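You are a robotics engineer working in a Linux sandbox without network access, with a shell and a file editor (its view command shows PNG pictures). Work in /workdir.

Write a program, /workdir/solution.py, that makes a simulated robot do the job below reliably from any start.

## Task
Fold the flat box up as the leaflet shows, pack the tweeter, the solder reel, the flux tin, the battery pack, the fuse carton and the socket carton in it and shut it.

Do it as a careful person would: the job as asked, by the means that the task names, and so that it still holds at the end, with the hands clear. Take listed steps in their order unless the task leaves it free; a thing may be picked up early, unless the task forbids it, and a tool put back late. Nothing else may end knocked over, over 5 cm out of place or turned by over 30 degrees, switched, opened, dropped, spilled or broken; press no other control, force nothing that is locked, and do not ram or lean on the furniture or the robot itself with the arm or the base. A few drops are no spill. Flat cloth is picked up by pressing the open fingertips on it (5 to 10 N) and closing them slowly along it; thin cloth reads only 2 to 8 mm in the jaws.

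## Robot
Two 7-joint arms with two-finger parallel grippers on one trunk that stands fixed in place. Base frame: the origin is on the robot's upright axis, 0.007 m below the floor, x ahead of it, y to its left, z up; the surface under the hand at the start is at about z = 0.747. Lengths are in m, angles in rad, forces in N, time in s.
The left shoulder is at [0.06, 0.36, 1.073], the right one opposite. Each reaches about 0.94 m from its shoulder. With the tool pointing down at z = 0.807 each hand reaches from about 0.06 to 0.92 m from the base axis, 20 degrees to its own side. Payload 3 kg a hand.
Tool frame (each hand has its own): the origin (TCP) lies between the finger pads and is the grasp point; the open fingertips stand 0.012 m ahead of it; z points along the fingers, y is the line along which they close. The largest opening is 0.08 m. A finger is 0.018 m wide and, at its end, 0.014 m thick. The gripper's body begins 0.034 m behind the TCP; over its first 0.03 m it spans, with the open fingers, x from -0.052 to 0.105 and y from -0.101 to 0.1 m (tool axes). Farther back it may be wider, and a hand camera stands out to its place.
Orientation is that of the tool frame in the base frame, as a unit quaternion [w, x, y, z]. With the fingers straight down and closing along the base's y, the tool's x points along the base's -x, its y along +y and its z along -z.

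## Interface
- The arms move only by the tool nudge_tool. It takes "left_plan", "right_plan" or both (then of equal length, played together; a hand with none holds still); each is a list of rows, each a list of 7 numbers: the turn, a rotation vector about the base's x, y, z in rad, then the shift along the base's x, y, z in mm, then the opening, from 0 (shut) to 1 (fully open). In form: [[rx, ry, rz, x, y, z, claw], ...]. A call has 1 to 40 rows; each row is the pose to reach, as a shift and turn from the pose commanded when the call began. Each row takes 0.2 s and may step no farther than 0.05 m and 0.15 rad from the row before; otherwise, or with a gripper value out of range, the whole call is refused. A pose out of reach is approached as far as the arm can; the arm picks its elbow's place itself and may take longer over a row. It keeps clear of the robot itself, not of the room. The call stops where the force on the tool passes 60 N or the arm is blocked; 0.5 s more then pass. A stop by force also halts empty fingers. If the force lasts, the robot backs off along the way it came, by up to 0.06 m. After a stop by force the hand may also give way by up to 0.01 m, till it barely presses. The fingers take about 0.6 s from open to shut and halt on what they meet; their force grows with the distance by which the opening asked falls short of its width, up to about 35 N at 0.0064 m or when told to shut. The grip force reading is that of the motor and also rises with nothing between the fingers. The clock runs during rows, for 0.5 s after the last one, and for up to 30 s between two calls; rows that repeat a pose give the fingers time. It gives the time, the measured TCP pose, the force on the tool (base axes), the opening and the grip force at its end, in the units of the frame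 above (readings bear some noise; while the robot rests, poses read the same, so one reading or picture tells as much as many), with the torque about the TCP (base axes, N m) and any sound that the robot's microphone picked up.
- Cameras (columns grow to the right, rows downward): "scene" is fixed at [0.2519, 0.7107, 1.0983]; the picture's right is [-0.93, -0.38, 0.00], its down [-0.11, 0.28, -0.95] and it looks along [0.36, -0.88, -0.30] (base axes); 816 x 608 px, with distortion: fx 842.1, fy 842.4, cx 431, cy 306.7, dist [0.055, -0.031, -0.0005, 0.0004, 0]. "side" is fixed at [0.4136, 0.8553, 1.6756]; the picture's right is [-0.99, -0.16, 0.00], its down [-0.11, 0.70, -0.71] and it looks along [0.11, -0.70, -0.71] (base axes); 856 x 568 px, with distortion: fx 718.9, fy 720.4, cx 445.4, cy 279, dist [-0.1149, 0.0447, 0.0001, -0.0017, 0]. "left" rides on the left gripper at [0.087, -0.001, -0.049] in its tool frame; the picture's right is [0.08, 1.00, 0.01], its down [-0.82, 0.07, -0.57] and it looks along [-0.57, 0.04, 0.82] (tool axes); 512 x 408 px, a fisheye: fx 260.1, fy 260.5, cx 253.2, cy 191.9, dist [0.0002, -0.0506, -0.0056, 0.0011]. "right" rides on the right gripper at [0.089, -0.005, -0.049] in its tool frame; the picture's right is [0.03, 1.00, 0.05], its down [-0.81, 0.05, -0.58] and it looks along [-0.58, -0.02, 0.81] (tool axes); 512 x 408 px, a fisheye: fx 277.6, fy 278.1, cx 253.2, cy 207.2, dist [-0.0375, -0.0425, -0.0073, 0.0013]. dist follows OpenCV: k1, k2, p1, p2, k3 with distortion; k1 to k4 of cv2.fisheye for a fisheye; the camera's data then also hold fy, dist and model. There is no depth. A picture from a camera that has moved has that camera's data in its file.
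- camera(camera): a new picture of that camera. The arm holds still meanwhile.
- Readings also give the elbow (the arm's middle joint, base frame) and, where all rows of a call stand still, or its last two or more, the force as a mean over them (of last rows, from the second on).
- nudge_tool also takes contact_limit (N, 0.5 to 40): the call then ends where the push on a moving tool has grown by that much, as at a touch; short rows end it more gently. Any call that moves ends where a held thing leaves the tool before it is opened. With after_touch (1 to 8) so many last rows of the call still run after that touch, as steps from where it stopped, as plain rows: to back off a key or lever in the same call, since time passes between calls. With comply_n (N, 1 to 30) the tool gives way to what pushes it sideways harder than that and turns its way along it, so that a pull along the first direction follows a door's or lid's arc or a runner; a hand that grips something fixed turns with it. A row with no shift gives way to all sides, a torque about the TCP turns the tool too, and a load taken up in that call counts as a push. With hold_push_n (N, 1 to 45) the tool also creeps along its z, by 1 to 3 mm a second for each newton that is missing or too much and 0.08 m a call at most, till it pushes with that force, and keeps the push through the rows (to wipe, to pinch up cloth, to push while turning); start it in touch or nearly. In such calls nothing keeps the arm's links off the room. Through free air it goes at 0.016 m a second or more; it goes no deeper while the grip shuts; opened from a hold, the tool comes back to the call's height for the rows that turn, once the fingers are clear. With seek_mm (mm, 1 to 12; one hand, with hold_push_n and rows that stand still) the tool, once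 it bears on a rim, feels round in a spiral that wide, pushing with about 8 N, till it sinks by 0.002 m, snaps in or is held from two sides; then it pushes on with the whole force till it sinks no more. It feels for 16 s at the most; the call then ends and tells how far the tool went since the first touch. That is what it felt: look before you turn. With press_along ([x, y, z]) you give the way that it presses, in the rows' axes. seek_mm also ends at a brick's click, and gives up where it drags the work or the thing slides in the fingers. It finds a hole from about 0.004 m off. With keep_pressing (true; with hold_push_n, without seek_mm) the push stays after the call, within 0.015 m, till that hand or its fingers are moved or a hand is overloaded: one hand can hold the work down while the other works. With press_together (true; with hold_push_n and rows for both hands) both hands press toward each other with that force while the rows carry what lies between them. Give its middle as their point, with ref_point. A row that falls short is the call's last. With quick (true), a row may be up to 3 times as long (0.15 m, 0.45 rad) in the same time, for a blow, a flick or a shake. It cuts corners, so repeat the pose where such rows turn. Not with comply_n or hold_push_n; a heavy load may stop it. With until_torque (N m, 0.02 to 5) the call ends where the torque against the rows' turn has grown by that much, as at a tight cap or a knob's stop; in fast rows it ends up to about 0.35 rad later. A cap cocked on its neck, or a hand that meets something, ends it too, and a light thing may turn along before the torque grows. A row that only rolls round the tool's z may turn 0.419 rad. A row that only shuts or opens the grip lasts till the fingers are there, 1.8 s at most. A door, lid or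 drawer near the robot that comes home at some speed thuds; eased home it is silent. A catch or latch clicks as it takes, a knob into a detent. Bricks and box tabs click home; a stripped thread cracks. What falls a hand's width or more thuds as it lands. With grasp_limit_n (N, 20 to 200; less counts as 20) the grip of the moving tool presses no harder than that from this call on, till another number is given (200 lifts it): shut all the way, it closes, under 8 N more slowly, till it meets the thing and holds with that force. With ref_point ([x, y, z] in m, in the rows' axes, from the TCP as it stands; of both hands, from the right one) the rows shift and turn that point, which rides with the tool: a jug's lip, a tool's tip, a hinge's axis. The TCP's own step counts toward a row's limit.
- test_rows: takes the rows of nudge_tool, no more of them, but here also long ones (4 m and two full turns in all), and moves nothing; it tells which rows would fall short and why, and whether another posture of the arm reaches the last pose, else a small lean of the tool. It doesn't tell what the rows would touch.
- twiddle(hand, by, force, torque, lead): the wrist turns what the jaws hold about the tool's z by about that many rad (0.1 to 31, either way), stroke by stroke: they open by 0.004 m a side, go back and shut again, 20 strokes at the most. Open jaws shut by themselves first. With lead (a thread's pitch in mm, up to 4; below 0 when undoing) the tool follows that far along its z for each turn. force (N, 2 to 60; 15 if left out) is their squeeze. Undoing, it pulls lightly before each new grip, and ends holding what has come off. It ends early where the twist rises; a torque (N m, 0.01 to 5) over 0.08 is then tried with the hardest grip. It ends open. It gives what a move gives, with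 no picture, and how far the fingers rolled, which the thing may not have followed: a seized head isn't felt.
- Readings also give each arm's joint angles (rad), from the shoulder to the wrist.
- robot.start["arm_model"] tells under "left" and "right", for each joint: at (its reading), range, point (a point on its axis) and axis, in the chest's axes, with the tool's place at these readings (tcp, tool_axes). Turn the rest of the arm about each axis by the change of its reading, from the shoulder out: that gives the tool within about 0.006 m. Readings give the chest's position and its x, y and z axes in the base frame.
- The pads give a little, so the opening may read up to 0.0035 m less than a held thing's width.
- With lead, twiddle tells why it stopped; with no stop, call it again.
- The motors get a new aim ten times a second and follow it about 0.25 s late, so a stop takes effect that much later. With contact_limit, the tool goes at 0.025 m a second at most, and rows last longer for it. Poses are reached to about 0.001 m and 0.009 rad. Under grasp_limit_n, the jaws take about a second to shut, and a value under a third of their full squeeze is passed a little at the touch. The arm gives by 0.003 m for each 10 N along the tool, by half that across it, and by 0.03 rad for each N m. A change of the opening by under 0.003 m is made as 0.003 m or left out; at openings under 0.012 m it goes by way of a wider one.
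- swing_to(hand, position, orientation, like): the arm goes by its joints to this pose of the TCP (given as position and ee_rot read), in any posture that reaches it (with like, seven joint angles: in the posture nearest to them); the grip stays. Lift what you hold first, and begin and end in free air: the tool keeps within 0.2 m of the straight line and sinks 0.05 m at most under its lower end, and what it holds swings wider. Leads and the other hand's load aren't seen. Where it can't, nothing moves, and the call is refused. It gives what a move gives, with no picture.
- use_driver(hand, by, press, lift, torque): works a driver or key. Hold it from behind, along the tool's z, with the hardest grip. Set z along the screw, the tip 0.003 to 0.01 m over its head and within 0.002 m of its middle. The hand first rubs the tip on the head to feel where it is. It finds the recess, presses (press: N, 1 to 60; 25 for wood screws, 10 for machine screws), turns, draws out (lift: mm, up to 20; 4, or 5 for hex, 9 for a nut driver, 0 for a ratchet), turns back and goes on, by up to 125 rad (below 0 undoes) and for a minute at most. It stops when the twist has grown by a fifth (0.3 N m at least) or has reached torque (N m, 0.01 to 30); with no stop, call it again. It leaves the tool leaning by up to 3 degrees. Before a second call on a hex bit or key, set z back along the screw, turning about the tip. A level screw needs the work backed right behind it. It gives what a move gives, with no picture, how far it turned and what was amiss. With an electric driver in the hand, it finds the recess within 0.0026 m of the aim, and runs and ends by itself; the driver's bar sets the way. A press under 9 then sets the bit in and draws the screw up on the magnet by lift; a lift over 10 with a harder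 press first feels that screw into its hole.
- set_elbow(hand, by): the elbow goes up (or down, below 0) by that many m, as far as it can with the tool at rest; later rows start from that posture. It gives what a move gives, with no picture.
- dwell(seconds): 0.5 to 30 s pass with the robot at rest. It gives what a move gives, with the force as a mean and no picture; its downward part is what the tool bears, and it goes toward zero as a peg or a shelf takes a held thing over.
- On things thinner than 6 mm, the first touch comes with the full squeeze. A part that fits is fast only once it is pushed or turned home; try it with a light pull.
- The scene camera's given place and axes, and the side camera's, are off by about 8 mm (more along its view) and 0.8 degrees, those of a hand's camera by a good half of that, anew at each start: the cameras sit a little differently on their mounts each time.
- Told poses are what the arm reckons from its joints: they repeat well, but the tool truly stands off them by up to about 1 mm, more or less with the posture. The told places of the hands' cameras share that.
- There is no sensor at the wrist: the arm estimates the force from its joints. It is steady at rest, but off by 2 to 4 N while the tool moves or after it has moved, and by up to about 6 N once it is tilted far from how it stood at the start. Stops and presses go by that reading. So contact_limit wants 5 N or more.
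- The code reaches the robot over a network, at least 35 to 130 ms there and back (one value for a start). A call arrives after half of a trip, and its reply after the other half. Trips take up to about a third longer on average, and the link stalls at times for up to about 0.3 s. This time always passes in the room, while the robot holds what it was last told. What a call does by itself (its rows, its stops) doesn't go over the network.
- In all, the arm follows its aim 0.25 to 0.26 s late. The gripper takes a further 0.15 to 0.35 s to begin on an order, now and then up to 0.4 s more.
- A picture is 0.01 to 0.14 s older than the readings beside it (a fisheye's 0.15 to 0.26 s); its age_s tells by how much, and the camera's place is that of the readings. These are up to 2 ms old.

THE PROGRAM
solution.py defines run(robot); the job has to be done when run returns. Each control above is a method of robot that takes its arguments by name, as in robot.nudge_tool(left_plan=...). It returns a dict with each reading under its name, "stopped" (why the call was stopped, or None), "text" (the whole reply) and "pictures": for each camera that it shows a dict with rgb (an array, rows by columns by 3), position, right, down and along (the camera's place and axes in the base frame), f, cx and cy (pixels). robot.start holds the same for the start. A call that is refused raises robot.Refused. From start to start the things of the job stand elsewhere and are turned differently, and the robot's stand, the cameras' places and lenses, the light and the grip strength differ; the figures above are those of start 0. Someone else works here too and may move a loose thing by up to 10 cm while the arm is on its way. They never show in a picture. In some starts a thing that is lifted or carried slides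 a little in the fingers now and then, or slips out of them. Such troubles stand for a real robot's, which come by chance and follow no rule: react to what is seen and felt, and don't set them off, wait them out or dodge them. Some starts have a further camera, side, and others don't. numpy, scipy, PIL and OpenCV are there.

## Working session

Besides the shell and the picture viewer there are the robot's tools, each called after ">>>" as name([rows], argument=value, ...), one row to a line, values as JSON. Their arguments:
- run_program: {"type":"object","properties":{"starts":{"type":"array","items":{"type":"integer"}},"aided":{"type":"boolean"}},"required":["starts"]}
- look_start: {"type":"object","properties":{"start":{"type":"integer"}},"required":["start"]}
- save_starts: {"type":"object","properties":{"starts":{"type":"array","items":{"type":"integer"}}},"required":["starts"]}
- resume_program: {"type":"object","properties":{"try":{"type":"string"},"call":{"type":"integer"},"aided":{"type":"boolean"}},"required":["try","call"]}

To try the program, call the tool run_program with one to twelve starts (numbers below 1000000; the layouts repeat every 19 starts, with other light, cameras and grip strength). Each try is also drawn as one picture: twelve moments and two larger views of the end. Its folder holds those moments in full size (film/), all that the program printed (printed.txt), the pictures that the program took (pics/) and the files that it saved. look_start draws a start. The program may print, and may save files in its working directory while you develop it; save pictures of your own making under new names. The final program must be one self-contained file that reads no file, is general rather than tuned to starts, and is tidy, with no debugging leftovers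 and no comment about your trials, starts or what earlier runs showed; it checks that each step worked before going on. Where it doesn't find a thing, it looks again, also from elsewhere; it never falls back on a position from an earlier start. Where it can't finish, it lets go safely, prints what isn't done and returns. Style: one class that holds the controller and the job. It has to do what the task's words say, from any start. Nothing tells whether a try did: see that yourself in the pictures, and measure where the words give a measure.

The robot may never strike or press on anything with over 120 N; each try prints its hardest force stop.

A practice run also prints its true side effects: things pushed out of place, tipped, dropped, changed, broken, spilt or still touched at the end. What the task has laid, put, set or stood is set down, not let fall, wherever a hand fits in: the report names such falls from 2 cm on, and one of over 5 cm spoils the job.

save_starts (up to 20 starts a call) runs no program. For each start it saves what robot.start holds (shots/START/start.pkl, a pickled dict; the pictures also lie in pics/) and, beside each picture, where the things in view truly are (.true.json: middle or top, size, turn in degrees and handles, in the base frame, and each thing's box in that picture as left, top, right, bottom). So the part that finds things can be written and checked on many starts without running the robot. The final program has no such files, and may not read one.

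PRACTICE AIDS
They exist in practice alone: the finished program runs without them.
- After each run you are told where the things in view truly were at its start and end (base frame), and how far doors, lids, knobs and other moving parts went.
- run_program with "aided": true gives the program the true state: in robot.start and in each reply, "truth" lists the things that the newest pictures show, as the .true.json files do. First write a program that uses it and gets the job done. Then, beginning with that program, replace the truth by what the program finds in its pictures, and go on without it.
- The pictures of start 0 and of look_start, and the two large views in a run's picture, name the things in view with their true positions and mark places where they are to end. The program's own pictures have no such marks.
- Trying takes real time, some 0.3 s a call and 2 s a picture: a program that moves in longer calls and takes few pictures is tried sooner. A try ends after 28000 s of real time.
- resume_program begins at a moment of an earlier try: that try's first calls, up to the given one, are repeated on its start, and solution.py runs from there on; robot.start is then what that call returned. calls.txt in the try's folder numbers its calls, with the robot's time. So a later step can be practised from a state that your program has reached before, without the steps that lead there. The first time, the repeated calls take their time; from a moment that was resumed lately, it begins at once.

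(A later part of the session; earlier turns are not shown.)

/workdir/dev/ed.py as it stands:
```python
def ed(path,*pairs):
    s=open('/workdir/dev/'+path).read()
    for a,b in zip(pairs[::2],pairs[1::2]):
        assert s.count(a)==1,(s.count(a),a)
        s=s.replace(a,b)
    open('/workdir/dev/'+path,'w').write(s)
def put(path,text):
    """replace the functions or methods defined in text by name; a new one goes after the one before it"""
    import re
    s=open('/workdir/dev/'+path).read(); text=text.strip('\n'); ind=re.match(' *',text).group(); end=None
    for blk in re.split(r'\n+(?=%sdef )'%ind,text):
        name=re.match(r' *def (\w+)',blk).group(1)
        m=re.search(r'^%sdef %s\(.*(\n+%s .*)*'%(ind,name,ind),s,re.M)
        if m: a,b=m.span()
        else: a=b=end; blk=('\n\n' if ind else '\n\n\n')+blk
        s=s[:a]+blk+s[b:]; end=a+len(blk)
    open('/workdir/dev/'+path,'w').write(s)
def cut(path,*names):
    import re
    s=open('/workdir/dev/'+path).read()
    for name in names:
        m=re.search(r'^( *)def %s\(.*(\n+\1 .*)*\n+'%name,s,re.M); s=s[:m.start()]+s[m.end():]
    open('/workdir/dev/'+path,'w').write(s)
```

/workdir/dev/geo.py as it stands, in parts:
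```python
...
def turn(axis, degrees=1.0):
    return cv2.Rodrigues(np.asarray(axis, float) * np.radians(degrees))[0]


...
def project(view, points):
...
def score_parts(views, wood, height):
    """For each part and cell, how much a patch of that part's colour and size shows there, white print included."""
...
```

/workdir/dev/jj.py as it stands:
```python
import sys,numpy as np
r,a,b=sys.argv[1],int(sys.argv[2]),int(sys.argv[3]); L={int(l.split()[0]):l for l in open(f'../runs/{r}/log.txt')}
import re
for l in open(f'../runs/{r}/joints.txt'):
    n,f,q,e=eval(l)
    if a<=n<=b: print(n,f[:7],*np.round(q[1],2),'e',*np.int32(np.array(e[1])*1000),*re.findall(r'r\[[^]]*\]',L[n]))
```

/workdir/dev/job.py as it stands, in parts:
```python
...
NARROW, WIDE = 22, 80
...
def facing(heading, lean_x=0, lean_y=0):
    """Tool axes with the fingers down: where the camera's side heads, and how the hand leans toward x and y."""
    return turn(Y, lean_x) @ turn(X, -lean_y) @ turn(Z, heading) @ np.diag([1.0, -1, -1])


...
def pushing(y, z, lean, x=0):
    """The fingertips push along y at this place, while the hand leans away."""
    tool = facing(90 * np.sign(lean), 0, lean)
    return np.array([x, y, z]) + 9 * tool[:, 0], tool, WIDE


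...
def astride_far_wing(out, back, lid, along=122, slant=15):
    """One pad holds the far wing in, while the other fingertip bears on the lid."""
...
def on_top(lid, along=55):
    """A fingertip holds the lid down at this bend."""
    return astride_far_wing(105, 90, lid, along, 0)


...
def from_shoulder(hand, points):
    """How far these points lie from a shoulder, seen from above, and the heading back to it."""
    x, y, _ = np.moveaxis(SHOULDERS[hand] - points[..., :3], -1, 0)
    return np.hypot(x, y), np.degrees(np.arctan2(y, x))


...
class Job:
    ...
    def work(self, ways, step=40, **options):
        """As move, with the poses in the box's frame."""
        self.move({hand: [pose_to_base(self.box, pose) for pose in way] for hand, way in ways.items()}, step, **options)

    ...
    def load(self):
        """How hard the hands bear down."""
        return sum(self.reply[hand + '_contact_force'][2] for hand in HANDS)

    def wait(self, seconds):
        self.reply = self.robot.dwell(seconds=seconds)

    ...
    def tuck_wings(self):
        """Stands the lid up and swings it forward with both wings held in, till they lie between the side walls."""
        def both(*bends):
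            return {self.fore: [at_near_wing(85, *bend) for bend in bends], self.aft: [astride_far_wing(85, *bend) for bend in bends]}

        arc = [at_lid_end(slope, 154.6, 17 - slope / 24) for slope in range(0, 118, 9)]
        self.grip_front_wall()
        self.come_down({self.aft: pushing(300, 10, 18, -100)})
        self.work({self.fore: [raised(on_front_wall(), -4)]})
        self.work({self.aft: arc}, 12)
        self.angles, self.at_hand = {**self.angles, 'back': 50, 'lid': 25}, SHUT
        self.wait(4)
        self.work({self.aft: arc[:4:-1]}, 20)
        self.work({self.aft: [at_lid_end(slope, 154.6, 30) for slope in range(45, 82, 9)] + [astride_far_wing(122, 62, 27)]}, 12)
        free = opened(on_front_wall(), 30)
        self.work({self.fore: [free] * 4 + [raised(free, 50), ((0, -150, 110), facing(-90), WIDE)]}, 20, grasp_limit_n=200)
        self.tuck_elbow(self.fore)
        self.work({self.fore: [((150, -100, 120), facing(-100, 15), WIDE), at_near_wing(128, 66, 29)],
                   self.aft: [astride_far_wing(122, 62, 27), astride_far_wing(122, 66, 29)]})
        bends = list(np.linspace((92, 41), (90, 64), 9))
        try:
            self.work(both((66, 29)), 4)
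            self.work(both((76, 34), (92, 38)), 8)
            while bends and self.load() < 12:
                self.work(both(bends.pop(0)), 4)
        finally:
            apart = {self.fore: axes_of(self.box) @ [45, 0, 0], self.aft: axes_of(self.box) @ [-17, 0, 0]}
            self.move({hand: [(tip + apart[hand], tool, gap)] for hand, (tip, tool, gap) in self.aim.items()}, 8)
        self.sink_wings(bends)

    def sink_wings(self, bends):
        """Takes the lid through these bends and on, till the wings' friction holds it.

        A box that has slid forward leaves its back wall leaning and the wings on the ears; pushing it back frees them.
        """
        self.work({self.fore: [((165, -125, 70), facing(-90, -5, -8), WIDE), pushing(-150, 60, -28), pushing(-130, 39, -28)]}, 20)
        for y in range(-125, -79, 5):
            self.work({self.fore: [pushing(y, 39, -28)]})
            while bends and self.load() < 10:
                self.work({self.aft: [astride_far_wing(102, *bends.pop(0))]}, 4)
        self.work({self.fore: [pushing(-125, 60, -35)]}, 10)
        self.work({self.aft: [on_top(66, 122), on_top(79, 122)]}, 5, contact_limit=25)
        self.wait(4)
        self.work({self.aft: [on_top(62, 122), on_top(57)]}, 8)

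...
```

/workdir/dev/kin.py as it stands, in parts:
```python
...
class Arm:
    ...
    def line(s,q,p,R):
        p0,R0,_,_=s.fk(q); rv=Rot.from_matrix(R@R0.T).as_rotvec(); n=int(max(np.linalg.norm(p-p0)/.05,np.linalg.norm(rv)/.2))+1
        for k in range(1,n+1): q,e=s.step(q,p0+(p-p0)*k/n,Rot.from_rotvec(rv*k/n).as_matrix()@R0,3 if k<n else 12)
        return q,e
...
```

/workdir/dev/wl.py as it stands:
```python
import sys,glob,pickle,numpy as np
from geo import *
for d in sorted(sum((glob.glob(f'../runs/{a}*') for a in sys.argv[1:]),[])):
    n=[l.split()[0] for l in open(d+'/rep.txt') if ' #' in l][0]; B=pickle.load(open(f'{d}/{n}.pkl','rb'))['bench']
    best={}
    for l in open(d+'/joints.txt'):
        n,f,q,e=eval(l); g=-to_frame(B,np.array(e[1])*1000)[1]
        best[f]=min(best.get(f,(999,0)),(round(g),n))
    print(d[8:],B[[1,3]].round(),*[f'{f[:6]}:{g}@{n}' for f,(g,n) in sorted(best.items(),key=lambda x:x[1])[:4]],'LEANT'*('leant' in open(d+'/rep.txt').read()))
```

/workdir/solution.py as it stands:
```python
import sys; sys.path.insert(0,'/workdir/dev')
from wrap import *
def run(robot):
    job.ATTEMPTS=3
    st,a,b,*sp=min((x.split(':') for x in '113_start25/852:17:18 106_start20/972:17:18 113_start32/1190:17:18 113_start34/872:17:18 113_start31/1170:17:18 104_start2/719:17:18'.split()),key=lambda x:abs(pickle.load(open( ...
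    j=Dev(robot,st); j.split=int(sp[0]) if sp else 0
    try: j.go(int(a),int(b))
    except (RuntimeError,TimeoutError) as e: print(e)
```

```bash
cd /workdir/dev; python - <<'EOF'
from ed import *
ed('job.py','''        self.sink_wings(bends)
''','''        if bends:
            self.free_wings(bends)
        self.work({self.aft: [on_top(66, 122), on_top(79, 122)]}, 5, contact_limit=25)
        self.wait(4)
        self.work({self.aft: [on_top(62, 122), on_top(57)]}, 8)
        self.work({self.fore: [((140, -130, 90), facing(-90), WIDE)]}, 20)
''','def sink_wings(','def free_wings(')
put('job.py','''
    def free_wings(self, bends):
        """A box that has slid forward leaves the wings stuck on the ears. It is pushed back while the lid makes its last bends."""
        self.work({self.fore: [((165, -125, 70), facing(-90, -5, -8), WIDE), pushing(-150, 60, -30, 40)]}, 20)
        for y in range(-130, -94, 5):
            self.work({self.fore: [pushing(y, 39, -30, 40)]})
            while bends and self.load() < 10:
                self.work({self.aft: [astride_far_wing(102, *bends.pop(0))]}, 4)
        self.work({self.fore: [pushing(-135, 60, -30, 40)]}, 10)
''')
EOF
cat ../runs/113_start27/printed.txt | cut -c1-200; tail -22 ../runs/113_start27/rep.txt | cut -c1-240
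```

```text
[ 426.7 -641.5  741.4  176. ] [560.9  20.  741.4 176. ]
Setback in packing the fuse carton: the fuse carton was not found
Setback in packing the fuse carton: out of reach
Setback in packing the fuse carton: out of reach
Setback in packing the fuse carton: out of reach
Setback in packing the fuse carton: out of reach
Setback in packing the fuse carton: out of reach
Setback in packing the fuse carton: out of reach
packing the fuse carton
239 484s #1 1.00 b[2. 2. 1.] y0 
265 534s #2 1.00 b[1. 2. 1.] y-0 s+=41/42
288 580s #3 1.00 b[1. 2. 1.] y0 s-=51/51
303 608s #4 0.99 b[1. 3. 1.] y0 s+=82/80 be-=-3/0 fe-=-3/0 s-=84/83
337 666s #5 0.00 b[1. 1. 1.] y0 fe+=80/82
353 695s #6 0.00 b[-0. 2. 1.] y0 fe-=78/80
  ! 390 press_tabs ['heard: click, click']
410 792s #7 0.00 b[1. 0. 1.] y0 fe+=90/89 in=90/89 to=90/89 s+=89/89 fr=89/89 fe-=90/89 s-=89/89
441 850s #8 0.00 b[1. 1. 1.] y-0 be+=92/90
459 881s #9 0.00 b[1. 3. 1.] y-0 be-=92/88
482 928s #10 0.90 b[1. 1. 1.] y-0 li=11/13 ba=35/34
498 960s #11 0.93 b[1. 2. 1.] y0 li=3/4 ba=3/2
522 1007s #12 0.92 b[0. 2. 1.] y1 w+=49/47
618 1200s #13 0.92 b[1. 2. 1.] y0 ba=6/2 w-=58/58
643 1262s #14 0.93 b[1. 2. 1.] y-0 fl=93/91
  ! 916 lower ['right hand out of reach, approached as far as the arm can: row 4 (row 4: the arm is stretc']
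  ! 919 close_up ['right hand out of reach, approached as far as the arm can: row 1 (row 1: the arm is stretc']
  ! 921 close_up ['right hand out of reach, approached as far as the arm can: row 1 (row 1: the arm is stretc']
  ! 923 close_up ['right hand out of reach, approached as far as the arm can: row 1 (row 1: the arm is stretc']
  ! 925 close_up ['right hand out of reach, approached as far as the arm can: row 1 (row 1: the arm is stretc']
  ! 927 close_up ['right hand out of reach, approached as far as the arm can: row 1 (row 1: the arm is stretc']
928 1653s #15 0.00 b[2. 2. 1.] y-0 
```

>>> resume_program(try="113_start25", call=852, aided=true)

```text
start 25: the program ran to its end; ended at 1696 s after 59 calls; force stops 0; side effects: none; picture: runs/118_start25/film.png
truly, at the start (base frame, m): flat box middle [0.477, -0.091, 0.751], turned 160.0 degrees; tweeter middle [0.518, -0.49, 0.761], turned -19.0 degrees; flat box inside top [0.476, -0.092, 0.753], turned 160.0 degrees; solder reel middle [0.521, 0.14, 0.759], turned 51.0 degrees; flux tin middle [0.355, -0.452, 0.758], turned -35.0 degrees; battery pack middle [0.656, 0.144, 0.758], turned -45.0 degrees; fuse carton middle [0.471, 0.292, 0.759], turned -41.0 degrees; socket carton middle [0.631, -0.309, 0.76], turned 160.0 degrees; flat box left lid wing middle [0.508, -0.322, 0.751], turned to 0.0 degrees (shut 90.0, open 0.0); flat box left back ear middle [0.552, -0.229, 0.751], turned to 0.0 degrees (shut 90.0, open 0.0); flat box lid middle [0.406, -0.281, 0.751], turned to -0.0 degrees (shut 90.0, open 0.0); flat box back wall middle [0.441, -0.188, 0.751], turned to -0.0 degrees (shut 90.0, open 0.0); flat box left side middle [0.588, -0.132, 0.751], turned to 0.0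 degrees (shut 90.0, open 0.0); flat box lid flap middle [0.374, -0.37, 0.751], turned to 0.0 degrees (shut 90.0, open 0.0); flat box inner wall middle [0.53, 0.055, 0.751], turned to 0.0 degrees (shut 90.0, open 0.0); flat box wall top middle [0.522, 0.032, 0.751], turned to -0.0 degrees (shut 90.0, open 0.0)
truly, at the end (base frame, m): flat box middle [0.506, 0.02, 0.751], turned -174.0 degrees; tweeter middle [0.51, -0.024, 0.764], turned 38.0 degrees; flat box inside top [0.506, 0.018, 0.753], turned -174.0 degrees; solder reel middle [0.561, -0.015, 0.762], turned 44.0 degrees; flux tin middle [0.46, -0.028, 0.761], turned 79.0 degrees; battery pack middle [0.504, 0.041, 0.761], turned 7.0 degrees; fuse carton middle [0.444, 0.034, 0.762], turned 6.0 degrees; socket carton middle [0.564, 0.05, 0.763], turned 7.0 degrees; flat box lid middle [0.506, 0.014, 0.795], turned to 91.6 degrees (shut 90.0, open 0.0); flat box wall top middle [0.497, 0.098, 0.796], turned to 89.3 degrees (shut 90.0, open 0.0); flat box lid flap middle [0.498, 0.089, 0.776], turned to 92.9 degrees (shut 90.0, open 0.0); flat box inner wall middle [0.497, 0.094, 0.774], turned to 89.8 degrees (shut 90.0, open 0.0); flat box front wall middle [0.496, 0.101, 0.774], turned to 89.3 degrees (shut 90.0, open 0.0); flat box left lid wing middle [0.598, 0.028, 0.778], turned to 87.5 degrees (shut 90.0, open 0.0); flat box right lid wing middle [0.414, 0.007, 0.778], turned to 87.5 degrees (shut 90.0, open 0.0); flat box left side middle [0.602, 0.031, 0.774], turned to 89.2 degrees (shut 90.0, open 0.0)
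truly, parts that move: flat box left lid wing turns from 90 (shut) to 0 (open) degrees: 0 at the start, 0 to 98.9 on the way, 87.5 at the end; flat box left back ear turns from 90 (shut) to 0 (open) degrees: 0 at the start, 0 to 91.2 on the way, 90.8 at the end; flat box lid turns from 90 (shut) to 0 (open) degrees: -0 at the start, -0 to 91.6 on the way, 91.6 at the end; flat box back wall turns from 90 (shut) to 0 (open) degrees: -0 at the start, -0 to 89.1 on the way, 89.1 at the end; flat box left side turns from 90 (shut) to 0 (open) degrees: 0 at the start, 0 to 89.2 on the way, 89.2 at the end; flat box lid flap turns from 90 (shut) to 0 (open) degrees: 0 at the start, 0 to 128.7 on the way, 92.9 at the end; flat box inner wall turns from 90 (shut) to 0 (open) degrees: 0 at the start, 0 to 90.4 on the way, 89.8 at the end; flat box wall top turns from 90 (shut) to 0 (open) degrees: -0 at the start, -0 to 90.2 on the way, 89.3 at the end
```

```bash
cd /workdir/dev; ./F 118_start25 874 1400 | cut -c1-130 | tail -34; cat ../runs/118_start25/rep.txt | cut -c1-200
```

```text
875 tuck_wings:901 l[177 61 139] f[1 -3 1] r[-85 89 164] f[-1 2 0] b[-1 0 1] y1 ba=76
876 tuck_wings:905 l[136 62 139] f[12 -3 2] g79 r[-51 89 164] f[-9 2 -2] b[8 -5 1] y3 w-=94 li=17 ba=73 w+=114
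877 tuck_wings:906 l[138 -23 108] f[13 -6 1] g79 r[-53 5 138] f[-14 4 3] b[1 -5 1] y5 w-=99 li=37 ba=89 w+=104
878 tuck_wings:908 l[138 -27 103] f[15 -6 0] g79 r[-53 1 134] f[-16 5 4] b[0 -2 1] y6 li=41
879 tuck_wings:908 l[139 -30 98] f[15 -6 0] g79 r[-54 -3 130] f[-14 4 6] b[-1 0 1] y7 w-=97 li=43
880 tuck_wings:908 l[139 -33 94] f[16 -5 0] g79 r[-54 -6 126] f[-14 5 5] b[-2 2 1] y7 li=46 w+=102
881 tuck_wings:908 l[139 -36 89] f[18 -7 -1] g78 r[-55 -9 122] f[-15 6 7] b[-2 3 1] y7 w-=95 li=49
882 tuck_wings:908 l[140 -39 85] f[18 -6 1] g78 r[-55 -12 117] f[-18 4 5] b[-2 6 2] y8 t1 li=52 ba=90
883 tuck_wings:908 l[139 -41 80] f[17 -6 0] g78 r[-55 -14 112] f[-17 5 6] b[-2 7 3] y8 t1 w-=93 li=55 w+=99
884 tuck_wings:908 l[140 -43 76] f[18 -6 1] g78 r[-56 -17 107] f[-19 5 5] b[-1 11 6] y9 t3 w-=90 li=59
885 tuck_wings:908 l[139 -44 71] f[18 -4 1] g78 r[-56 -19 101] f[-19 2 3] b[0 13 8] y10 t4 w-=87 li=63 w+=96
886 tuck_wings:908 l[139 -46 66] f[17 -4 0] g78 r[-56 -21 97] f[-20 3 4] b[0 14 9] y11 t5 li=66
887 tuck_wings:911 l[182 -46 67] f[2 -2 0] r[-64 -24 93] f[-1 1 0] b[-3 10 1] y11 w+=87
888 tuck_wings:914 r[-66 -30 78] f[-1 5 13] b[-6 6 1] y11 li=75
889 tuck_wings:915 r[-66 -30 78] f[-1 4 12] b[-6 6 1] y11
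890 tuck_wings:916 r[-65 45 78] f[-1 0 -1] b[-5 7 1] y11 li=69 ba=84
891 tuck_wings:917 l[141 -130 90] f[1 -2 0] b[-5 6 1] y11 be+=90
892 tuck_flap:930 r[-65 41 73] f[1 0 1] b[-6 6 1] y11 li=72
893 tuck_flap:931 l[0 -148 132] f[2 -2 1] b[-6 7 1] y11
896 tuck_flap:933 l[0 -88 56] f[1 -1 1] b[-6 6 1] y11
897 tuck_flap:934 r[-65 35 58] f[-1 1 3] b[-7 7 1] y11 li=83 ba=87
898 tuck_flap:935 l[-2 -69 56] f[-1 -7 1] b[-6 10 1] y10 fl=129
899 tuck_flap:936 l[0 -225 109] f[1 -1 0] b[-6 10 1] y10 fl=93
900 tuck_flap:938 r[-65 35 48] f[0 1 5] b[-7 10 1] y10 li=92
901 tuck_flap:939 b[-7 10 1] y10
902 tuck_flap:938 r[-65 -32 47] f[-3 0 2] b[-7 10 1] y10 ba=89
903 tuck_flap:939 b[-7 10 1] y10
904 rise:265 l[0 -224 109] f[1 -1 0] r[-65 -32 110] f[-1 1 -1] b[-7 10 1] y10
911 1696s #17 0.00 b[1. 1. 1.] y-0 w-=88/83 li=92/89 ba=89/87 w+=88/82
```

```bash
cd /workdir/dev; sed -i 's/^    try: j.go/    real=j.load; it=iter([0,0,0,99]); j.load=lambda: real()+next(it,0)\n    try: j.go/' ../solution.py; cat ../solution.py | tail -4; ./F 113_start27 880 930 | cut -c1-140; python jj.py 113_start27 914 921; sed -n '916p;919p' ../runs/113_start27/calls.txt
```

```text
    j=Dev(robot,st); j.split=int(sp[0]) if sp else 0
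    real=j.load; it=iter([0,0,0,99]); j.load=lambda: real()+next(it,0)
    try: j.go(int(a),int(b))
    except (RuntimeError,TimeoutError) as e: print(e)
910 close_up:398 l[204 -281 250] f[-4 0 0] r[35 209 129] f[0 0 1] b[2 2 1]
915 hover:251 r[-394 371 96] f[0 1 -1] g64 b[2 2 1]
917 rise:265 l[204 -281 250] f[-1 1 1] r[-392 372 110] f[1 1 -1] g74 b[2 2 1]
919 close_up:398 l[204 -281 250] f[-2 0 2] r[-391 372 112] f[1 1 -1] g77 b[2 2 1]
920 rise:265 l[204 -281 250] f[-2 0 2] r[-391 371 112] f[1 0 0] b[2 2 1]
921 close_up:398 l[204 -281 250] f[-1 0 0] r[-390 372 112] f[2 -1 -1] b[2 2 1]
922 rise:265 l[204 -281 250] f[-1 0 0] r[-390 372 112] f[2 -1 0] b[2 2 1]
923 close_up:398 l[204 -281 250] f[-1 1 0] r[-389 372 112] f[2 -1 0] b[2 2 1]
924 rise:265 l[204 -281 250] f[-1 1 0] r[-389 372 112] f[1 -1 0] b[2 2 1]
925 close_up:398 l[204 -281 250] f[-2 2 1] r[-389 372 112] f[1 -1 0] b[2 2 1]
926 rise:265 l[204 -281 250] f[-2 2 1] r[-389 372 112] f[1 -1 0] b[2 2 1]
927 close_up:398 l[204 -281 250] f[-1 1 0] r[-387 372 113] f[0 0 -1] b[2 2 1]
928 rise:265 l[204 -281 250] f[-1 1 1] r[-387 372 113] f[0 0 -1] b[2 2 1]
914 tuck_el 0.03 0.89 -0.12 1.2 0.11 1.06 -0.05 e 358 -360 1207
915 hover -0.0 1.37 -0.14 0.49 0.11 1.04 0.11 e 386 -373 1055 r[-394 371 96]
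916 lower -0.01 1.43 -0.13 0.46 0.1 1.02 0.12 e 383 -373 1037 r[-392 372 65]
917 rise -0.03 1.25 -0.05 0.66 0.01 0.98 0.13 e 386 -371 1094 r[-392 372 110]
918 tuck_el -0.02 1.25 -0.05 0.66 0.01 0.98 0.13 e 386 -371 1094
919 close_u -0.03 1.35 -0.05 0.48 0.02 1.1 0.11 e 386 -374 1063 r[-391 372 112]
920 rise -0.03 1.33 -0.04 0.51 0.02 1.08 0.11 e 386 -374 1069 r[-391 371 112]
921 close_u -0.04 1.34 -0.03 0.48 -0.0 1.1 0.11 e 385 -375 1065 r[-390 372 112]
916 1636.9 s nudge_tool
919 1642.1 s nudge_tool
```

>>> resume_program(try="113_start32", call=1190, aided=true)

```text
start 32: the program crashed; ended at 2583 s after 5 calls; force stops 0; side effects: none; picture: runs/119_start32/film.png
truly, at the start (base frame, m): flat box middle [0.555, 0.038, 0.732], turned -12.0 degrees; tweeter middle [0.694, -0.28, 0.742], turned 163.0 degrees; flat box inside top [0.555, 0.04, 0.733], turned -12.0 degrees; solder reel middle [0.801, 0.329, 0.741], turned -79.0 degrees; flux tin middle [0.443, 0.279, 0.74], turned 2.0 degrees; battery pack middle [0.509, 0.425, 0.739], turned 175.0 degrees; fuse carton middle [0.558, -0.331, 0.74], turned 123.0 degrees; socket carton middle [0.635, -0.415, 0.741], turned 57.0 degrees; flat box back wall middle [0.577, 0.14, 0.732], turned to -0.0 degrees (shut 90.0, open 0.0); flat box lid middle [0.597, 0.237, 0.732], turned to 0.0 degrees (shut 90.0, open 0.0); flat box left back ear middle [0.46, 0.165, 0.732], turned to 0.0 degrees (shut 90.0, open 0.0); flat box left lid wing middle [0.491, 0.263, 0.732], turned to 0.0 degrees (shut 90.0, open 0.0); flat box lid flap middle [0.617, 0.33, 0.732], turned to 0.0 degrees (shut 90.0, open 0.0); flat box left side middle [0.438, 0.063, 0.732], turned to 0.0 degrees (shut 90.0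, open 0.0); flat box right lid wing middle [0.705, 0.218, 0.732], turned to 0.0 degrees (shut 90.0, open 0.0); flat box right back ear middle [0.693, 0.115, 0.732], turned to 0.0 degrees (shut 90.0, open 0.0)
truly, at the end (base frame, m): flat box middle [0.561, -0.09, 0.732], turned 7.0 degrees; tweeter middle [0.556, -0.049, 0.745], turned 160.0 degrees; flat box inside top [0.561, -0.088, 0.733], turned 7.0 degrees; solder reel middle [0.605, -0.046, 0.744], turned -13.0 degrees; flux tin middle [0.507, -0.057, 0.743], turned -12.0 degrees; battery pack middle [0.563, -0.113, 0.742], turned -172.0 degrees; fuse carton middle [0.504, -0.12, 0.743], turned -172.0 degrees; socket carton middle [0.621, -0.106, 0.744], turned 7.0 degrees; flat box wall top middle [0.571, -0.168, 0.777], turned to 88.3 degrees (shut 90.0, open 0.0); flat box lid flap middle [0.528, 0.179, 0.786], turned to 94.1 degrees (shut 90.0, open 0.0); flat box front wall middle [0.571, -0.171, 0.755], turned to 89.3 degrees (shut 90.0, open 0.0); flat box inner wall middle [0.57, -0.164, 0.755], turned to 90.8 degrees (shut 90.0, open 0.0); flat box right lid wing middle [0.637, 0.122, 0.767], turned to 56.6 degrees (shut 90.0, open 0.0); flat box right front ear middle [0.639, -0.159, 0.755], turned to 89.6 degrees (shut 90.0, open 0.0); flat box lid middle [0.536, 0.11, 0.753], turned to 5.5 degrees (shut 90.0, open 0.0); flat box left side middle [0.465, -0.102, 0.755], turned to 89.2 degrees (shut 90.0, open 0.0)
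truly, parts that move: flat box back wall turns from 90 (shut) to 0 (open) degrees: -0 at the start, -0 to -0 on the way, -0 at the end; flat box lid turns from 90 (shut) to 0 (open) degrees: 0 at the start, 0 to 5.5 on the way, 5.5 at the end; flat box left back ear turns from 90 (shut) to 0 (open) degrees: 0 at the start, 0 to 0 on the way, 0 at the end; flat box left lid wing turns from 90 (shut) to 0 (open) degrees: 0 at the start, 0 to 0 on the way, 0 at the end; flat box lid flap turns from 90 (shut) to 0 (open) degrees: 0 at the start, 0 to 94.1 on the way, 94.1 at the end; flat box left side turns from 90 (shut) to 0 (open) degrees: 0 at the start, 0 to 89.2 on the way, 89.2 at the end; flat box right lid wing turns from 90 (shut) to 0 (open) degrees: 0 at the start, 0 to 56.6 on the way, 56.6 at the end; flat box right back ear turns from 90 (shut) to 0 (open) degrees: 0 at the start, 0 to 0 on the way, 0 at the end
Traceback (most recent call last):
  File "/workdir/dev/wrap.py", line 58, in go
    try: s.achieve(task,*a)
         ~~~~~~~~~^^^^^^^^^
  File "/workdir/dev/job.py", line 298, in achieve
    if step(*arguments):
       ~~~~^^^^^^^^^^^^
  File "/workdir/dev/job.py", line 875, in shut
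    self.keep_station()
    ~~~~~~~~~~~~~~~~~^^
  File "/workdir/dev/job.py", line 635, in keep_station
    self.make_room()
    ~~~~~~~~~~~~~~^^
  File "/workdir/dev/job.py", line 557, in make_room
    self.inspect()
    ~~~~~~~~~~~~^^
  File "/workdir/dev/wrap.py", line 64, in inspect
    if new and s.views: s.save()
                        ~~~~~~^^
  File "/workdir/dev/wrap.py", line 52, in save
    pickle.dump(D,open(f'{pre}{s.robot.n}.pkl','wb'))
    ~~~~~~~~~~~^^^^^^^^^^^^^^^^^^^^^^^^^^^^^^^^^^^^^^
AttributeError: Can't get local object 'run.<locals>.<lambda>'

During handling of the above exception, another exception occurred:

Traceback (most recent call last):
  File "solution.py", line 8, in run
    try: j.go(int(a),int(b))
         ~~~~^^^^^^^^^^^^^^^
  File "/workdir/dev/wrap.py", line 59, in go
    finally: s.report(f'#{k}')
             ~~~~~~~~^^^^^^^^^
  File "/workdir/dev/wrap.py", line 70, in report
    s.save()
    ~~~~~~^^
  File "/workdir/dev/wrap.py", line 52, in save
    pickle.dump(D,open(f'{pre}{s.robot.n}.pkl','wb'))
    ~~~~~~~~~~~^^^^^^^^^^^^^^^^^^^^^^^^^^^^^^^^^^^^^^
AttributeError: Can't get local object 'run.<locals>.<lambda>'
```

```bash
cd /workdir/dev; ./F 119_start32 1214 1400 | cut -c1-130 | grep -v tuck_flap| tail -24; cat ../runs/119_start32/rep.txt | cut -c1-200; python wl.py 119
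```

```text
1195 2583s #17 0.92 b[0. 0. 1.] y-0 Traceback (most recent call last):
  File "/workdir/dev/wl.py", line 4, in <module>
    n=[l.split()[0] for l in open(d+'/rep.txt') if ' #' in l][0]; B=pickle.load(open(f'{d}/{n}.pkl','rb'))['bench']
                                                                    ~~~~~~~~~~~^^^^^^^^^^^^^^^^^^^^^^^^^^^
EOFError: Ran out of input
```

```bash
cd /workdir/dev; sed -i 's/^    real=j.load.*/    it=iter([0,0,0,99]); Dev.load=lambda s: Job.load(s)+next(it,0)/' ../solution.py; python - <<'EOF'
from wrap import *; import glob,json
out=[]
for d in sorted(glob.glob('../shots/*'),key=lambda d:int(d.split('/')[-1])):
    T={}
    for f in glob.glob(d+'/**/*.true.json',recursive=True):
        J=json.load(open(f)); J=J if isinstance(J,list) else J.get('things',J)
        for t in J:
            if t['name'] in PARTS: T[t['name']]=np.array(t['centre'])*1000
    r=[from_shoulder(HANDS[int(p[1]<0)],p)[0] for p in T.values()]
    out.append('%s:%d-%d'%(d.split('/')[-1],min(r),max(r)))
print(*out)
for f in sorted(glob.glob('../runs/113_start27/*.pkl'),key=lambda f:int(f.split('/')[-1].strip('c.pkl'))):
    D=pickle.load(open(f,'rb')); t=D['T'].get('fuse carton'); p=D['parts'].get('fuse carton')
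    s=(str(t and (t['centre'],t['yaw'])),str(p and p[0].round()))
    if s!=globals().get('o'): print(f.split('/')[-1],*s)
    o=s
EOF
```

```text
0:423-763 1:319-589 2:367-682 3:382-642 4:364-747 5:344-635 6:309-633 7:355-558 8:500-851 9:346-576 10:432-700 11:288-618 12:344-689 13:391-741 14:473-733 15:443-737 16:357-587 17:324-721 18:432-697 19:423-763 20:319-589 21:367-682 32:391-741 38:423-763 57:423-763 101:309-633 202:344-689 303:432-697 404:344-635 505:288-618 1006:432-697 2007:344-689 30008:355-558 40009:473-733 500010:309-633 600011:432-700 700012:473-733 800013:432-697 999999:432-700
44.pkl ([0.91, -0.404, 0.751], -100.0) [624. 496. 741. 180.]
c743.pkl ([0.91, -0.404, 0.751], -100.0) [590.  30. 741. 170.]
c834.pkl ([0.91, -0.404, 0.751], -100.0) [624. 496. 741. 180.]
c838.pkl ([0.91, -0.404, 0.751], -100.0) [590.  30. 741. 170.]
c914.pkl ([0.91, -0.404, 0.751], -100.0) [ 900. -400.  741.  180.]
928.pkl ([0.91, -0.404, 0.751], -100.0) [ 915. -403.  741.  260.]
```

>>> resume_program(try="113_start32", call=1190, aided=true)

```text
start 32: the program ran to its end; ended at 2710 s after 69 calls; force stops 0; side effects: none; picture: runs/120_start32/film.png
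truly, at the start (base frame, m): flat box middle [0.555, 0.038, 0.732], turned -12.0 degrees; tweeter middle [0.694, -0.28, 0.742], turned 163.0 degrees; flat box inside top [0.555, 0.04, 0.733], turned -12.0 degrees; solder reel middle [0.801, 0.329, 0.741], turned -79.0 degrees; flux tin middle [0.443, 0.279, 0.74], turned 2.0 degrees; battery pack middle [0.509, 0.425, 0.739], turned 175.0 degrees; fuse carton middle [0.558, -0.331, 0.74], turned 123.0 degrees; socket carton middle [0.635, -0.415, 0.741], turned 57.0 degrees; flat box back wall middle [0.577, 0.14, 0.732], turned to -0.0 degrees (shut 90.0, open 0.0); flat box lid middle [0.597, 0.237, 0.732], turned to 0.0 degrees (shut 90.0, open 0.0); flat box left back ear middle [0.46, 0.165, 0.732], turned to 0.0 degrees (shut 90.0, open 0.0); flat box left lid wing middle [0.491, 0.263, 0.732], turned to 0.0 degrees (shut 90.0, open 0.0); flat box lid flap middle [0.617, 0.33, 0.732], turned to 0.0 degrees (shut 90.0, open 0.0); flat box left side middle [0.438, 0.063, 0.732], turned to 0.0 degrees (shut 90.0, open 0.0); flat box right lid wing middle [0.705, 0.218, 0.732], turned to 0.0 degrees (shut 90.0, open 0.0); flat box right back ear middle [0.693, 0.115, 0.732], turned to 0.0 degrees (shut 90.0, open 0.0)
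truly, at the end (base frame, m): flat box middle [0.564, -0.096, 0.732], turned 4.0 degrees; tweeter middle [0.561, -0.054, 0.745], turned 156.0 degrees; flat box inside top [0.564, -0.094, 0.733], turned 4.0 degrees; solder reel middle [0.61, -0.053, 0.744], turned -16.0 degrees; flux tin middle [0.512, -0.06, 0.743], turned -15.0 degrees; battery pack middle [0.565, -0.119, 0.742], turned -175.0 degrees; socket carton middle [0.623, -0.116, 0.744], turned 4.0 degrees; flat box lid middle [0.564, -0.091, 0.776], turned to 89.8 degrees (shut 90.0, open 0.0); flat box wall top middle [0.569, -0.174, 0.777], turned to 87.6 degrees (shut 90.0, open 0.0); flat box lid flap middle [0.569, -0.166, 0.758], turned to 94.0 degrees (shut 90.0, open 0.0); flat box inner wall middle [0.569, -0.17, 0.755], turned to 91.5 degrees (shut 90.0, open 0.0); flat box front wall middle [0.569, -0.178, 0.755], turned to 89.3 degrees (shut 90.0, open 0.0); flat box right lid wing middle [0.656, -0.088, 0.759], turned to 87.4 degrees (shut 90.0, open 0.0); flat box left lid wing middle [0.471, -0.1, 0.759], turned to 87.4 degrees (shut 90.0, open 0.0); flat box right side middle [0.661, -0.09, 0.755], turned to 89.1 degrees (shut 90.0, open 0.0); flat box left side middle [0.467, -0.102, 0.755], turned to 89.1 degrees (shut 90.0, open 0.0)
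truly, parts that move: flat box back wall turns from 90 (shut) to 0 (open) degrees: -0 at the start, -0 to 90.6 on the way, 90.6 at the end; flat box lid turns from 90 (shut) to 0 (open) degrees: 0 at the start, 0 to 89.8 on the way, 89.8 at the end; flat box left back ear turns from 90 (shut) to 0 (open) degrees: 0 at the start, 0 to 91 on the way, 91 at the end; flat box left lid wing turns from 90 (shut) to 0 (open) degrees: 0 at the start, 0 to 111.9 on the way, 87.4 at the end; flat box lid flap turns from 90 (shut) to 0 (open) degrees: 0 at the start, 0 to 136.1 on the way, 94 at the end; flat box left side turns from 90 (shut) to 0 (open) degrees: 0 at the start, 0 to 89.2 on the way, 89.1 at the end; flat box right lid wing turns from 90 (shut) to 0 (open) degrees: 0 at the start, 0 to 100.1 on the way, 87.4 at the end; flat box right back ear turns from 90 (shut) to 0 (open) degrees: 0 at the start, 0 to 90.8 on the way, 90.7 at the end
```

```bash
cd /workdir/dev; ./F 120_start32 1214 1400 | cut -c1-130 | grep -v tuck_flap| tail -24; cat ../runs/120_start32/rep.txt | cut -c1-200; python wl.py 120
```

```text
1219 free_wings:921 r[165 -125 71] f[-1 2 1] b[0 -3 1] y-3
1222 free_wings:921 r[58 -153 58] f[0 0 0] b[0 -4 1] y-3
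1223 free_wings:921 r[39 -158 56] f[-1 1 -1] b[0 -4 1] y-3
1224 free_wings:923 r[40 -138 35] f[-2 2 1] b[0 -4 1] y-3
1225 free_wings:925 l[-66 -11 117] f[1 2 1] b[0 -4 1] y-3 li=48
1226 free_wings:925 l[-65 -14 114] f[0 1 2] b[0 -4 1] y-3 li=51
1227 free_wings:925 l[-65 -16 108] f[0 0 3] b[0 -4 1] y-3 li=54 w-=86
1228 free_wings:925 l[-65 -19 103] f[-1 -1 3] b[0 -4 1] y-3 li=56
1229 free_wings:925 l[-65 -21 98] f[0 1 3] b[0 -4 1] y-3 li=59
1230 free_wings:925 l[-64 -23 93] f[1 1 2] b[0 -4 1] y-3 li=62
1231 free_wings:923 r[40 -133 35] f[-2 0 -1] b[0 -4 1] y-3
1232 free_wings:923 r[40 -128 35] f[-2 1 -1] b[0 -4 1] y-3
1233 free_wings:923 r[40 -123 34] f[-2 1 -1] b[0 -4 1] y-3
1234 free_wings:923 r[40 -118 35] f[-1 0 -1] b[0 -4 1] y-3
1235 free_wings:923 r[40 -113 35] f[-1 0 -1] b[0 -4 1] y-3
1236 free_wings:923 r[40 -108 35] f[-1 0 -1] b[0 -4 1] y-3
1237 free_wings:923 r[40 -103 35] f[-2 0 0] b[0 -4 1] y-3
1238 free_wings:926 r[40 -143 56] f[-2 1 0] b[0 -4 1] y-3
1239 tuck_wings:914 l[-66 -29 74] f[4 1 6] b[-1 -5 1] y-3 li=76
1240 tuck_wings:915 b[-1 -5 1] y-3
1241 tuck_wings:916 l[-66 45 78] f[-1 0 0] b[-1 -5 1] y-3
1242 tuck_wings:917 r[123 -132 84] f[-1 1 0] b[-1 -5 1] y-3 w+=87
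1243 tuck_wings:917 r[140 -130 90] f[-1 1 0] b[-1 -5 1] y-3
1254 rise:265 l[-66 -32 109] f[-1 0 0] r[-1 -224 111] f[-1 2 -1] b[-2 -6 1] y-3
1259 2710s #17 0.00 b[-0. 0. 1.] y0 ba=90/90 li=90/87 w+=87/82 w-=87/83
120_start32 [-541.  187.] free_w:171@1219 tuck_w:190@1239 tuck_f:210@1246 tuck_e:219@1220 
```

```bash
cd /workdir/dev; python - <<'EOF'
from wrap import *; import kin
A=np.array
J={e[0]:e[2] for e in map(eval,open('/workdir/runs/113_start27/joints.txt'))}
a=kin.ARM['right']; print(a.rng.round(2).tolist())
for n in (915,916):
    p,R,P,_=a.fk(A(J[n][1])); print(n,(p*1000+12*R[:,2]).round(),np.degrees(np.arccos(-R[2,2])),np.degrees(np.arctan2(R[1,0],R[0,0])),(P[4]*1000).round(),np.linalg.norm(P[4]-P[1])*1000)
a.rng[3,0]=.5
for z in (735,755):
  for head in (180,140,40):
    out=[]
    for lean in (0,10,14,18,22,26,30,35):
        q=A([0,1.,0,1.2,0,1,0 if head>90 else 2.4]); 
        for r in range(740,960,4):
            R=turn(Y,-lean)@facing(head); tip=A([60+r,-360,z+6.])
            q,e=a.line(q,(tip-12*R[:,2])/1000,R)
            if e>1e-3: break
        out.append(f'{lean}:{r-4}')
    print(z,head,*out,q.round(2))
EOF
grep -h "out of reach" ../runs/113_start27/rep.txt | head -1
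```

```text
[[-2.86, 2.86], [-1.73, 1.73], [-2.86, 2.86], [0.1, 3.04], [-2.86, 2.86], [-0.58, 3.12], [-3.65, 2.08]]
915 [ 915. -404.  838.] 14.185238821831538 170.1084331121772 [ 777. -390. 1029.] 719.3680023726315
916 [ 912. -403.  807.] 14.034332956773964 170.1264259853918 [ 775. -390.  998.] 719.3927509014429
735 180 0:796 10:832 14:844 18:852 22:864 26:872 30:880 35:888 [ 0.   1.6 -0.   0.5  0.   0.4 -0. ]
735 140 0:796 10:832 14:844 18:852 22:864 26:872 30:880 35:888 [ 0.   1.6 -0.   0.5  0.   0.4  0.7]
735 40 0:776 10:812 14:824 18:840 22:852 26:860 30:872 35:880 [ 0.3  1.7 -1.1  0.6  1.5  0.6  2.1]
755 180 0:800 10:836 14:848 18:856 22:868 26:876 30:884 35:892 [ 0.   1.5 -0.   0.6  0.   0.4 -0. ]
755 140 0:800 10:836 14:848 18:856 22:868 26:876 30:884 35:892 [ 0.   1.5 -0.   0.6  0.   0.4  0.7]
755 40 0:776 10:816 14:828 18:840 22:856 26:864 30:876 35:884 [ 0.3  1.7 -1.1  0.6  1.4  0.6  2.1]
  ! 916 lower ['right hand out of reach, approached as far as the arm can: row 4 (row 4: the arm is stretc']
```

```bash
cd /workdir/dev; sed -n '/^# -* the bench/,$p' geo.py | head -5; grep -n "^# ---\|^def " geo.py | cut -c1-80 | tail -22; ./F 113_start27 730 915 | grep -v "tuck_el" | grep "look_from" | grep -v " l\[.* r\[" | cut -c1-80
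```

```text
# ---------------------------------------------------------------- the bench and the parts

CELL = 4.0
TALL = 400
CELLS = lattice(np.arange(200, 1060, CELL), np.arange(-800, 720, CELL), [0.0])[:, :, 0]
145:def outline(view, frame, angles, whole=False):
164:def find_edges(view, pixels, across, reach):
174:def search_box(views, frame, angles, shifts, turns):
188:def fit_box(views, frame, angles, loose=(), calibrate=False, level=True, rea
219:def support(views, frame, angles):
229:def agreement(views, frame, angles):
234:def ear_angle(view, frame, angles, name):
246:def find_box(views, guess, angles, span, turns):
253:# ---------------------------------------------------------------- the bench
268:def morph(image, operation, cells):
272:def colours(view, points):
277:def against(rgb, wood):
283:def unlike(rgb, wood):
289:def likeness(rgb, hue, wood):
300:def score_parts(views, wood, height):
319:def find_parts(views, wood, allowed, height):
329:def fit_silhouette(hull, slant, size, disc):
344:def patches(like, dark):
355:def fit_part(view, name, near, wood, others, span):
377:def find_rim(tops, through, heading, offsets, turns, half):
391:def smooth_wood(top, where):
405:def chart_bench(views, frame):
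```

```bash
cd /workdir/dev; sed -n 257,376p geo.py; python - <<'EOF'
from wrap import *; import glob
for f in sorted(glob.glob('../runs/113_start27/c*.pkl'),key=lambda f:int(f.split('/')[-1].strip('c.pkl'))):
    n=int(f.split('/')[-1].strip('c.pkl'))
    if n>725: D=pickle.load(open(f,'rb')); print(n,D['parts']['fuse carton'][0][:2].round(),end='; ')
EOF
```

```text
CELLS = lattice(np.arange(200, 1060, CELL), np.arange(-800, 720, CELL), [0.0])[:, :, 0]

# hue (None for black), usual size, whether round, share of the height (from the top) that has the hue
PARTS = {'tweeter': (None, (42, 42, 19), True, .3),
         'solder reel': (133, (42, 42, 20), True, 1),
         'flux tin': (48, (41, 41, 18), True, .3),
         'battery pack': (221, (52, 30, 16), False, 1),
         'fuse carton': (0, (47, 30, 18), False, .8),
         'socket carton': (23, (48, 32, 20), False, .8)}


def morph(image, operation, cells):
    return cv2.morphologyEx(np.float32(image), operation, cv2.getStructuringElement(cv2.MORPH_ELLIPSE, (cells, cells)))


def colours(view, points):
    """The colours at these points, as shares of the card's white."""
    return np.float32(sample(view['rgb'], project(view, points)) / view['white'])


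def against(rgb, wood):
    """How much lighter than the wood these colours are, and how their tint differs (logarithms)."""
    ratio = np.log((rgb + .02) / (wood + .02))
    return ratio.mean(-1), ratio - ratio.mean(-1, keepdims=True)


def unlike(rgb, wood):
    """Over 1 for colours that the wood does not take on, even in a shadow."""
    light, tint = against(rgb, wood)
    return np.nan_to_num(np.hypot(np.maximum(light / .3, -light / .7), np.linalg.norm(tint, axis=-1) / .13))


def likeness(rgb, hue, wood):
    """How strongly each pixel shows a part's colour."""
    if hue is None:
        light, tint = against(rgb, wood)
        dark = np.clip(.1 - light - np.clip(tint @ [1, 0, -1], -.4, .4), 0, 1.2) / 2
        return np.nan_to_num(dark * np.clip(2 - np.ptp(rgb, axis=-1) / .12, 0, 1))
    h, s, v = cv2.split(cv2.cvtColor(np.nan_to_num(rgb), cv2.COLOR_RGB2HSV))
    floor, width, gain = (np.ptp(wood), 22, 1) if hue < 90 else (.03, 45, 2)
    return gain * np.maximum(s * v - floor, 0) * np.exp(-(((h - hue + 180) % 360 - 180) / width) ** 2)


def score_parts(views, wood, height):
    """For each part and cell, how much a patch of that part's colour and size shows there, white print included."""
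    total, weights = 0, .01
    for view in views:
        top = colours(view, CELLS + [0, 0, height + 17])
        nearness = 300 / np.linalg.norm(CELLS + [0, 0, height] - view['at'], axis=2)
        weight = morph(np.isfinite(top[..., 0]), cv2.MORPH_ERODE, 13) * nearness ** 4
        white = np.nan_to_num(np.maximum(top[..., 2] - wood[2] - .05, 0))
        patches = []
        for hue, _, disc, _ in PARTS.values():
            patch = likeness(top, hue, wood)
            if hue is not None:
                patch = np.minimum(morph(patch, cv2.MORPH_DILATE, 9), patch + 2 * white)
            patch = morph(patch, cv2.MORPH_CLOSE, 5)
            patches.append(cv2.GaussianBlur(morph(patch, cv2.MORPH_OPEN, 7) - morph(patch, cv2.MORPH_OPEN, 19), (0, 0), 2.5))
        total, weights = total + weight * np.array(patches), weights + weight
    return np.float32(total / weights)


def find_parts(views, wood, allowed, height):
    """Where the parts are, of those that show."""
    scores = score_parts(views, wood, height)
    best = scores.max(0)
    rows, cols = np.nonzero((best == morph(best, cv2.MORPH_DILATE, 13)) & (best > .06) & allowed)
    table = scores[:, rows, cols]
    return {list(PARTS)[i]: CELLS[rows[j], cols[j]] + [0, 0, height]
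            for i, j in zip(*linear_sum_assignment(-table)) if table[i, j] > .06}


def fit_silhouette(hull, slant, size, disc):
    """Fits a disc or a block of about this size, seen at a slant, to an outline: misfit, middle, yaw and scale."""
    angles, yaws = np.arange(0, 360, 6), np.arange(90, 270, 2)[:, None]
    ways = np.column_stack([cosd(angles), sind(angles)])
    extent = (hull @ ways.T).max(0)
    middle = 2 * extent @ ways / len(ways)
    extent = extent - ways @ middle - size[2] / 2 * abs(ways @ slant)
    radius = size[0] / 2 if disc else 2
    models = radius + (size[0] / 2 - radius) * abs(cosd(angles - yaws)) + (size[1] / 2 - radius) * abs(sind(angles - yaws))
    scales = np.clip(models @ extent / (models ** 2).sum(1), .88, 1.14)
    misfits = np.sqrt(np.mean((extent - scales[:, None] * models) ** 2, axis=1))
    best = misfits.argmin()
    return misfits[best], middle, yaws[best, 0], scales[best]


def patches(like, dark):
    """The strength of each peak and the patch round it. Dark ones are cut at several levels, and rid of narrow shadows."""
    peaks, count = ndimage.label((like == ndimage.maximum_filter(like, 41)) & (like > .15))
    for number, cut in product(range(1, count + 1), (.5, .65, .8) if dark else (.3,)):
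        peak = like[peaks == number][0]
        labels = ndimage.label(cv2.morphologyEx(np.uint8(like > cut * peak), cv2.MORPH_CLOSE, np.ones((5, 5))))[0]
        patch = labels == labels[peaks == number][0]
        labels, pieces = ndimage.label(morph(ndimage.binary_fill_holes(patch), cv2.MORPH_OPEN, 33) if dark else patch)
        yield from ((peak, labels == piece + 1) for piece in range(pieces))


def fit_part(view, name, near, wood, others, span):
    """The frame and the size, as it lies, of a part that shows near this place and not at the others' places; or None."""
    hue, (length, width, height), disc, share = PARTS[name]
    faces = [((length, width, height), disc, share), ((length, height * (share if disc else 1), width), False, 1 - disc * .7),
             ((width, height, length), False, 1 - disc * .7)]
    middle = near[:3] + height / 2 * Z
    top = colours(view, lattice(*[np.arange(-span, span)] * 2, [0])[:, :, 0] + middle)
    like = cv2.GaussianBlur(likeness(top, hue, wood), (0, 0), .8)
    whole = cv2.erode(np.uint8(np.isfinite(top[..., 0])), None, iterations=2, borderValue=0)
    fits = []
    for peak, patch in patches(cv2.morphologyEx(like, cv2.MORPH_TOPHAT, np.ones((61, 61))), hue is None):
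        hull = cv2.convexHull(np.argwhere(patch))[:, 0] - span + middle[:2]
        slant = (hull.mean(0) - view['at'][:2]) / (view['at'][2] - middle[2])
        for k, (size, round_face, shown) in enumerate(faces):
            misfit, place, yaw, scale = fit_silhouette(hull, slant * shown, size, round_face)
            place -= slant * (size[2] * (1 - shown / 2) - height / 2) * (not disc or round_face)
            if misfit < 2.5 and whole[patch].all() and all(np.linalg.norm(place - other[:2]) > 22 for other in others):
                doubt = misfit + .4 * (k > 0) + np.linalg.norm(place - near[:2]) / 100 - 2 * peak
                fits.append((doubt, (np.r_[place, near[2], yaw], scale * np.maximum(size, height))))
    return min(fits, key=lambda fit: fit[0])[1] if fits else None


732 [624. 496.]; 739 [624. 496.]; 743 [590.  30.]; 834 [624. 496.]; 838 [590.  30.]; 914 [ 900. -400.]; 
```

```bash
cd /workdir/dev; python - <<'EOF'
from wrap import *
D=pickle.load(open('../runs/113_start27/44.pkl','rb')); V=[{**v,'rgb':np.float32(v['rgb'])} for v in D['views']]
z=D['box'][2]; i,j=np.unravel_index(np.linalg.norm(CELLS[...,:2]-[910,-404],axis=2).argmin(),CELLS.shape[:2])
for vs in [V]+[[v] for v in V[1::2]]:
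    S=score_parts(vs,D['wood'],z); print((100*S[:,i-6:i+7,j-6:j+7].max((1,2))).round())
ims=[]
for v in V[1::2]:
    im=np.uint8(np.clip(v['rgb']*(255 if v['rgb'].max()<2 else 1),0,255))[...,::-1].copy(); p=project(v,np.array([[910,-404,z+10]]))[0]
    if np.isfinite(p).all(): cv2.circle(im,tuple(np.int32(p)),25,(0,255,0),1)
    ims.append(im)
cv2.imwrite('a.png',np.hstack(ims))
EOF
```

```text
[20.  0.  0.  0. 10.  7.]
[ 5.  0.  0.  0. 14.  9.]
[20.  0.  0.  0.  7.  5.]
[0. 0. 0. 0. 0. 0.]
```

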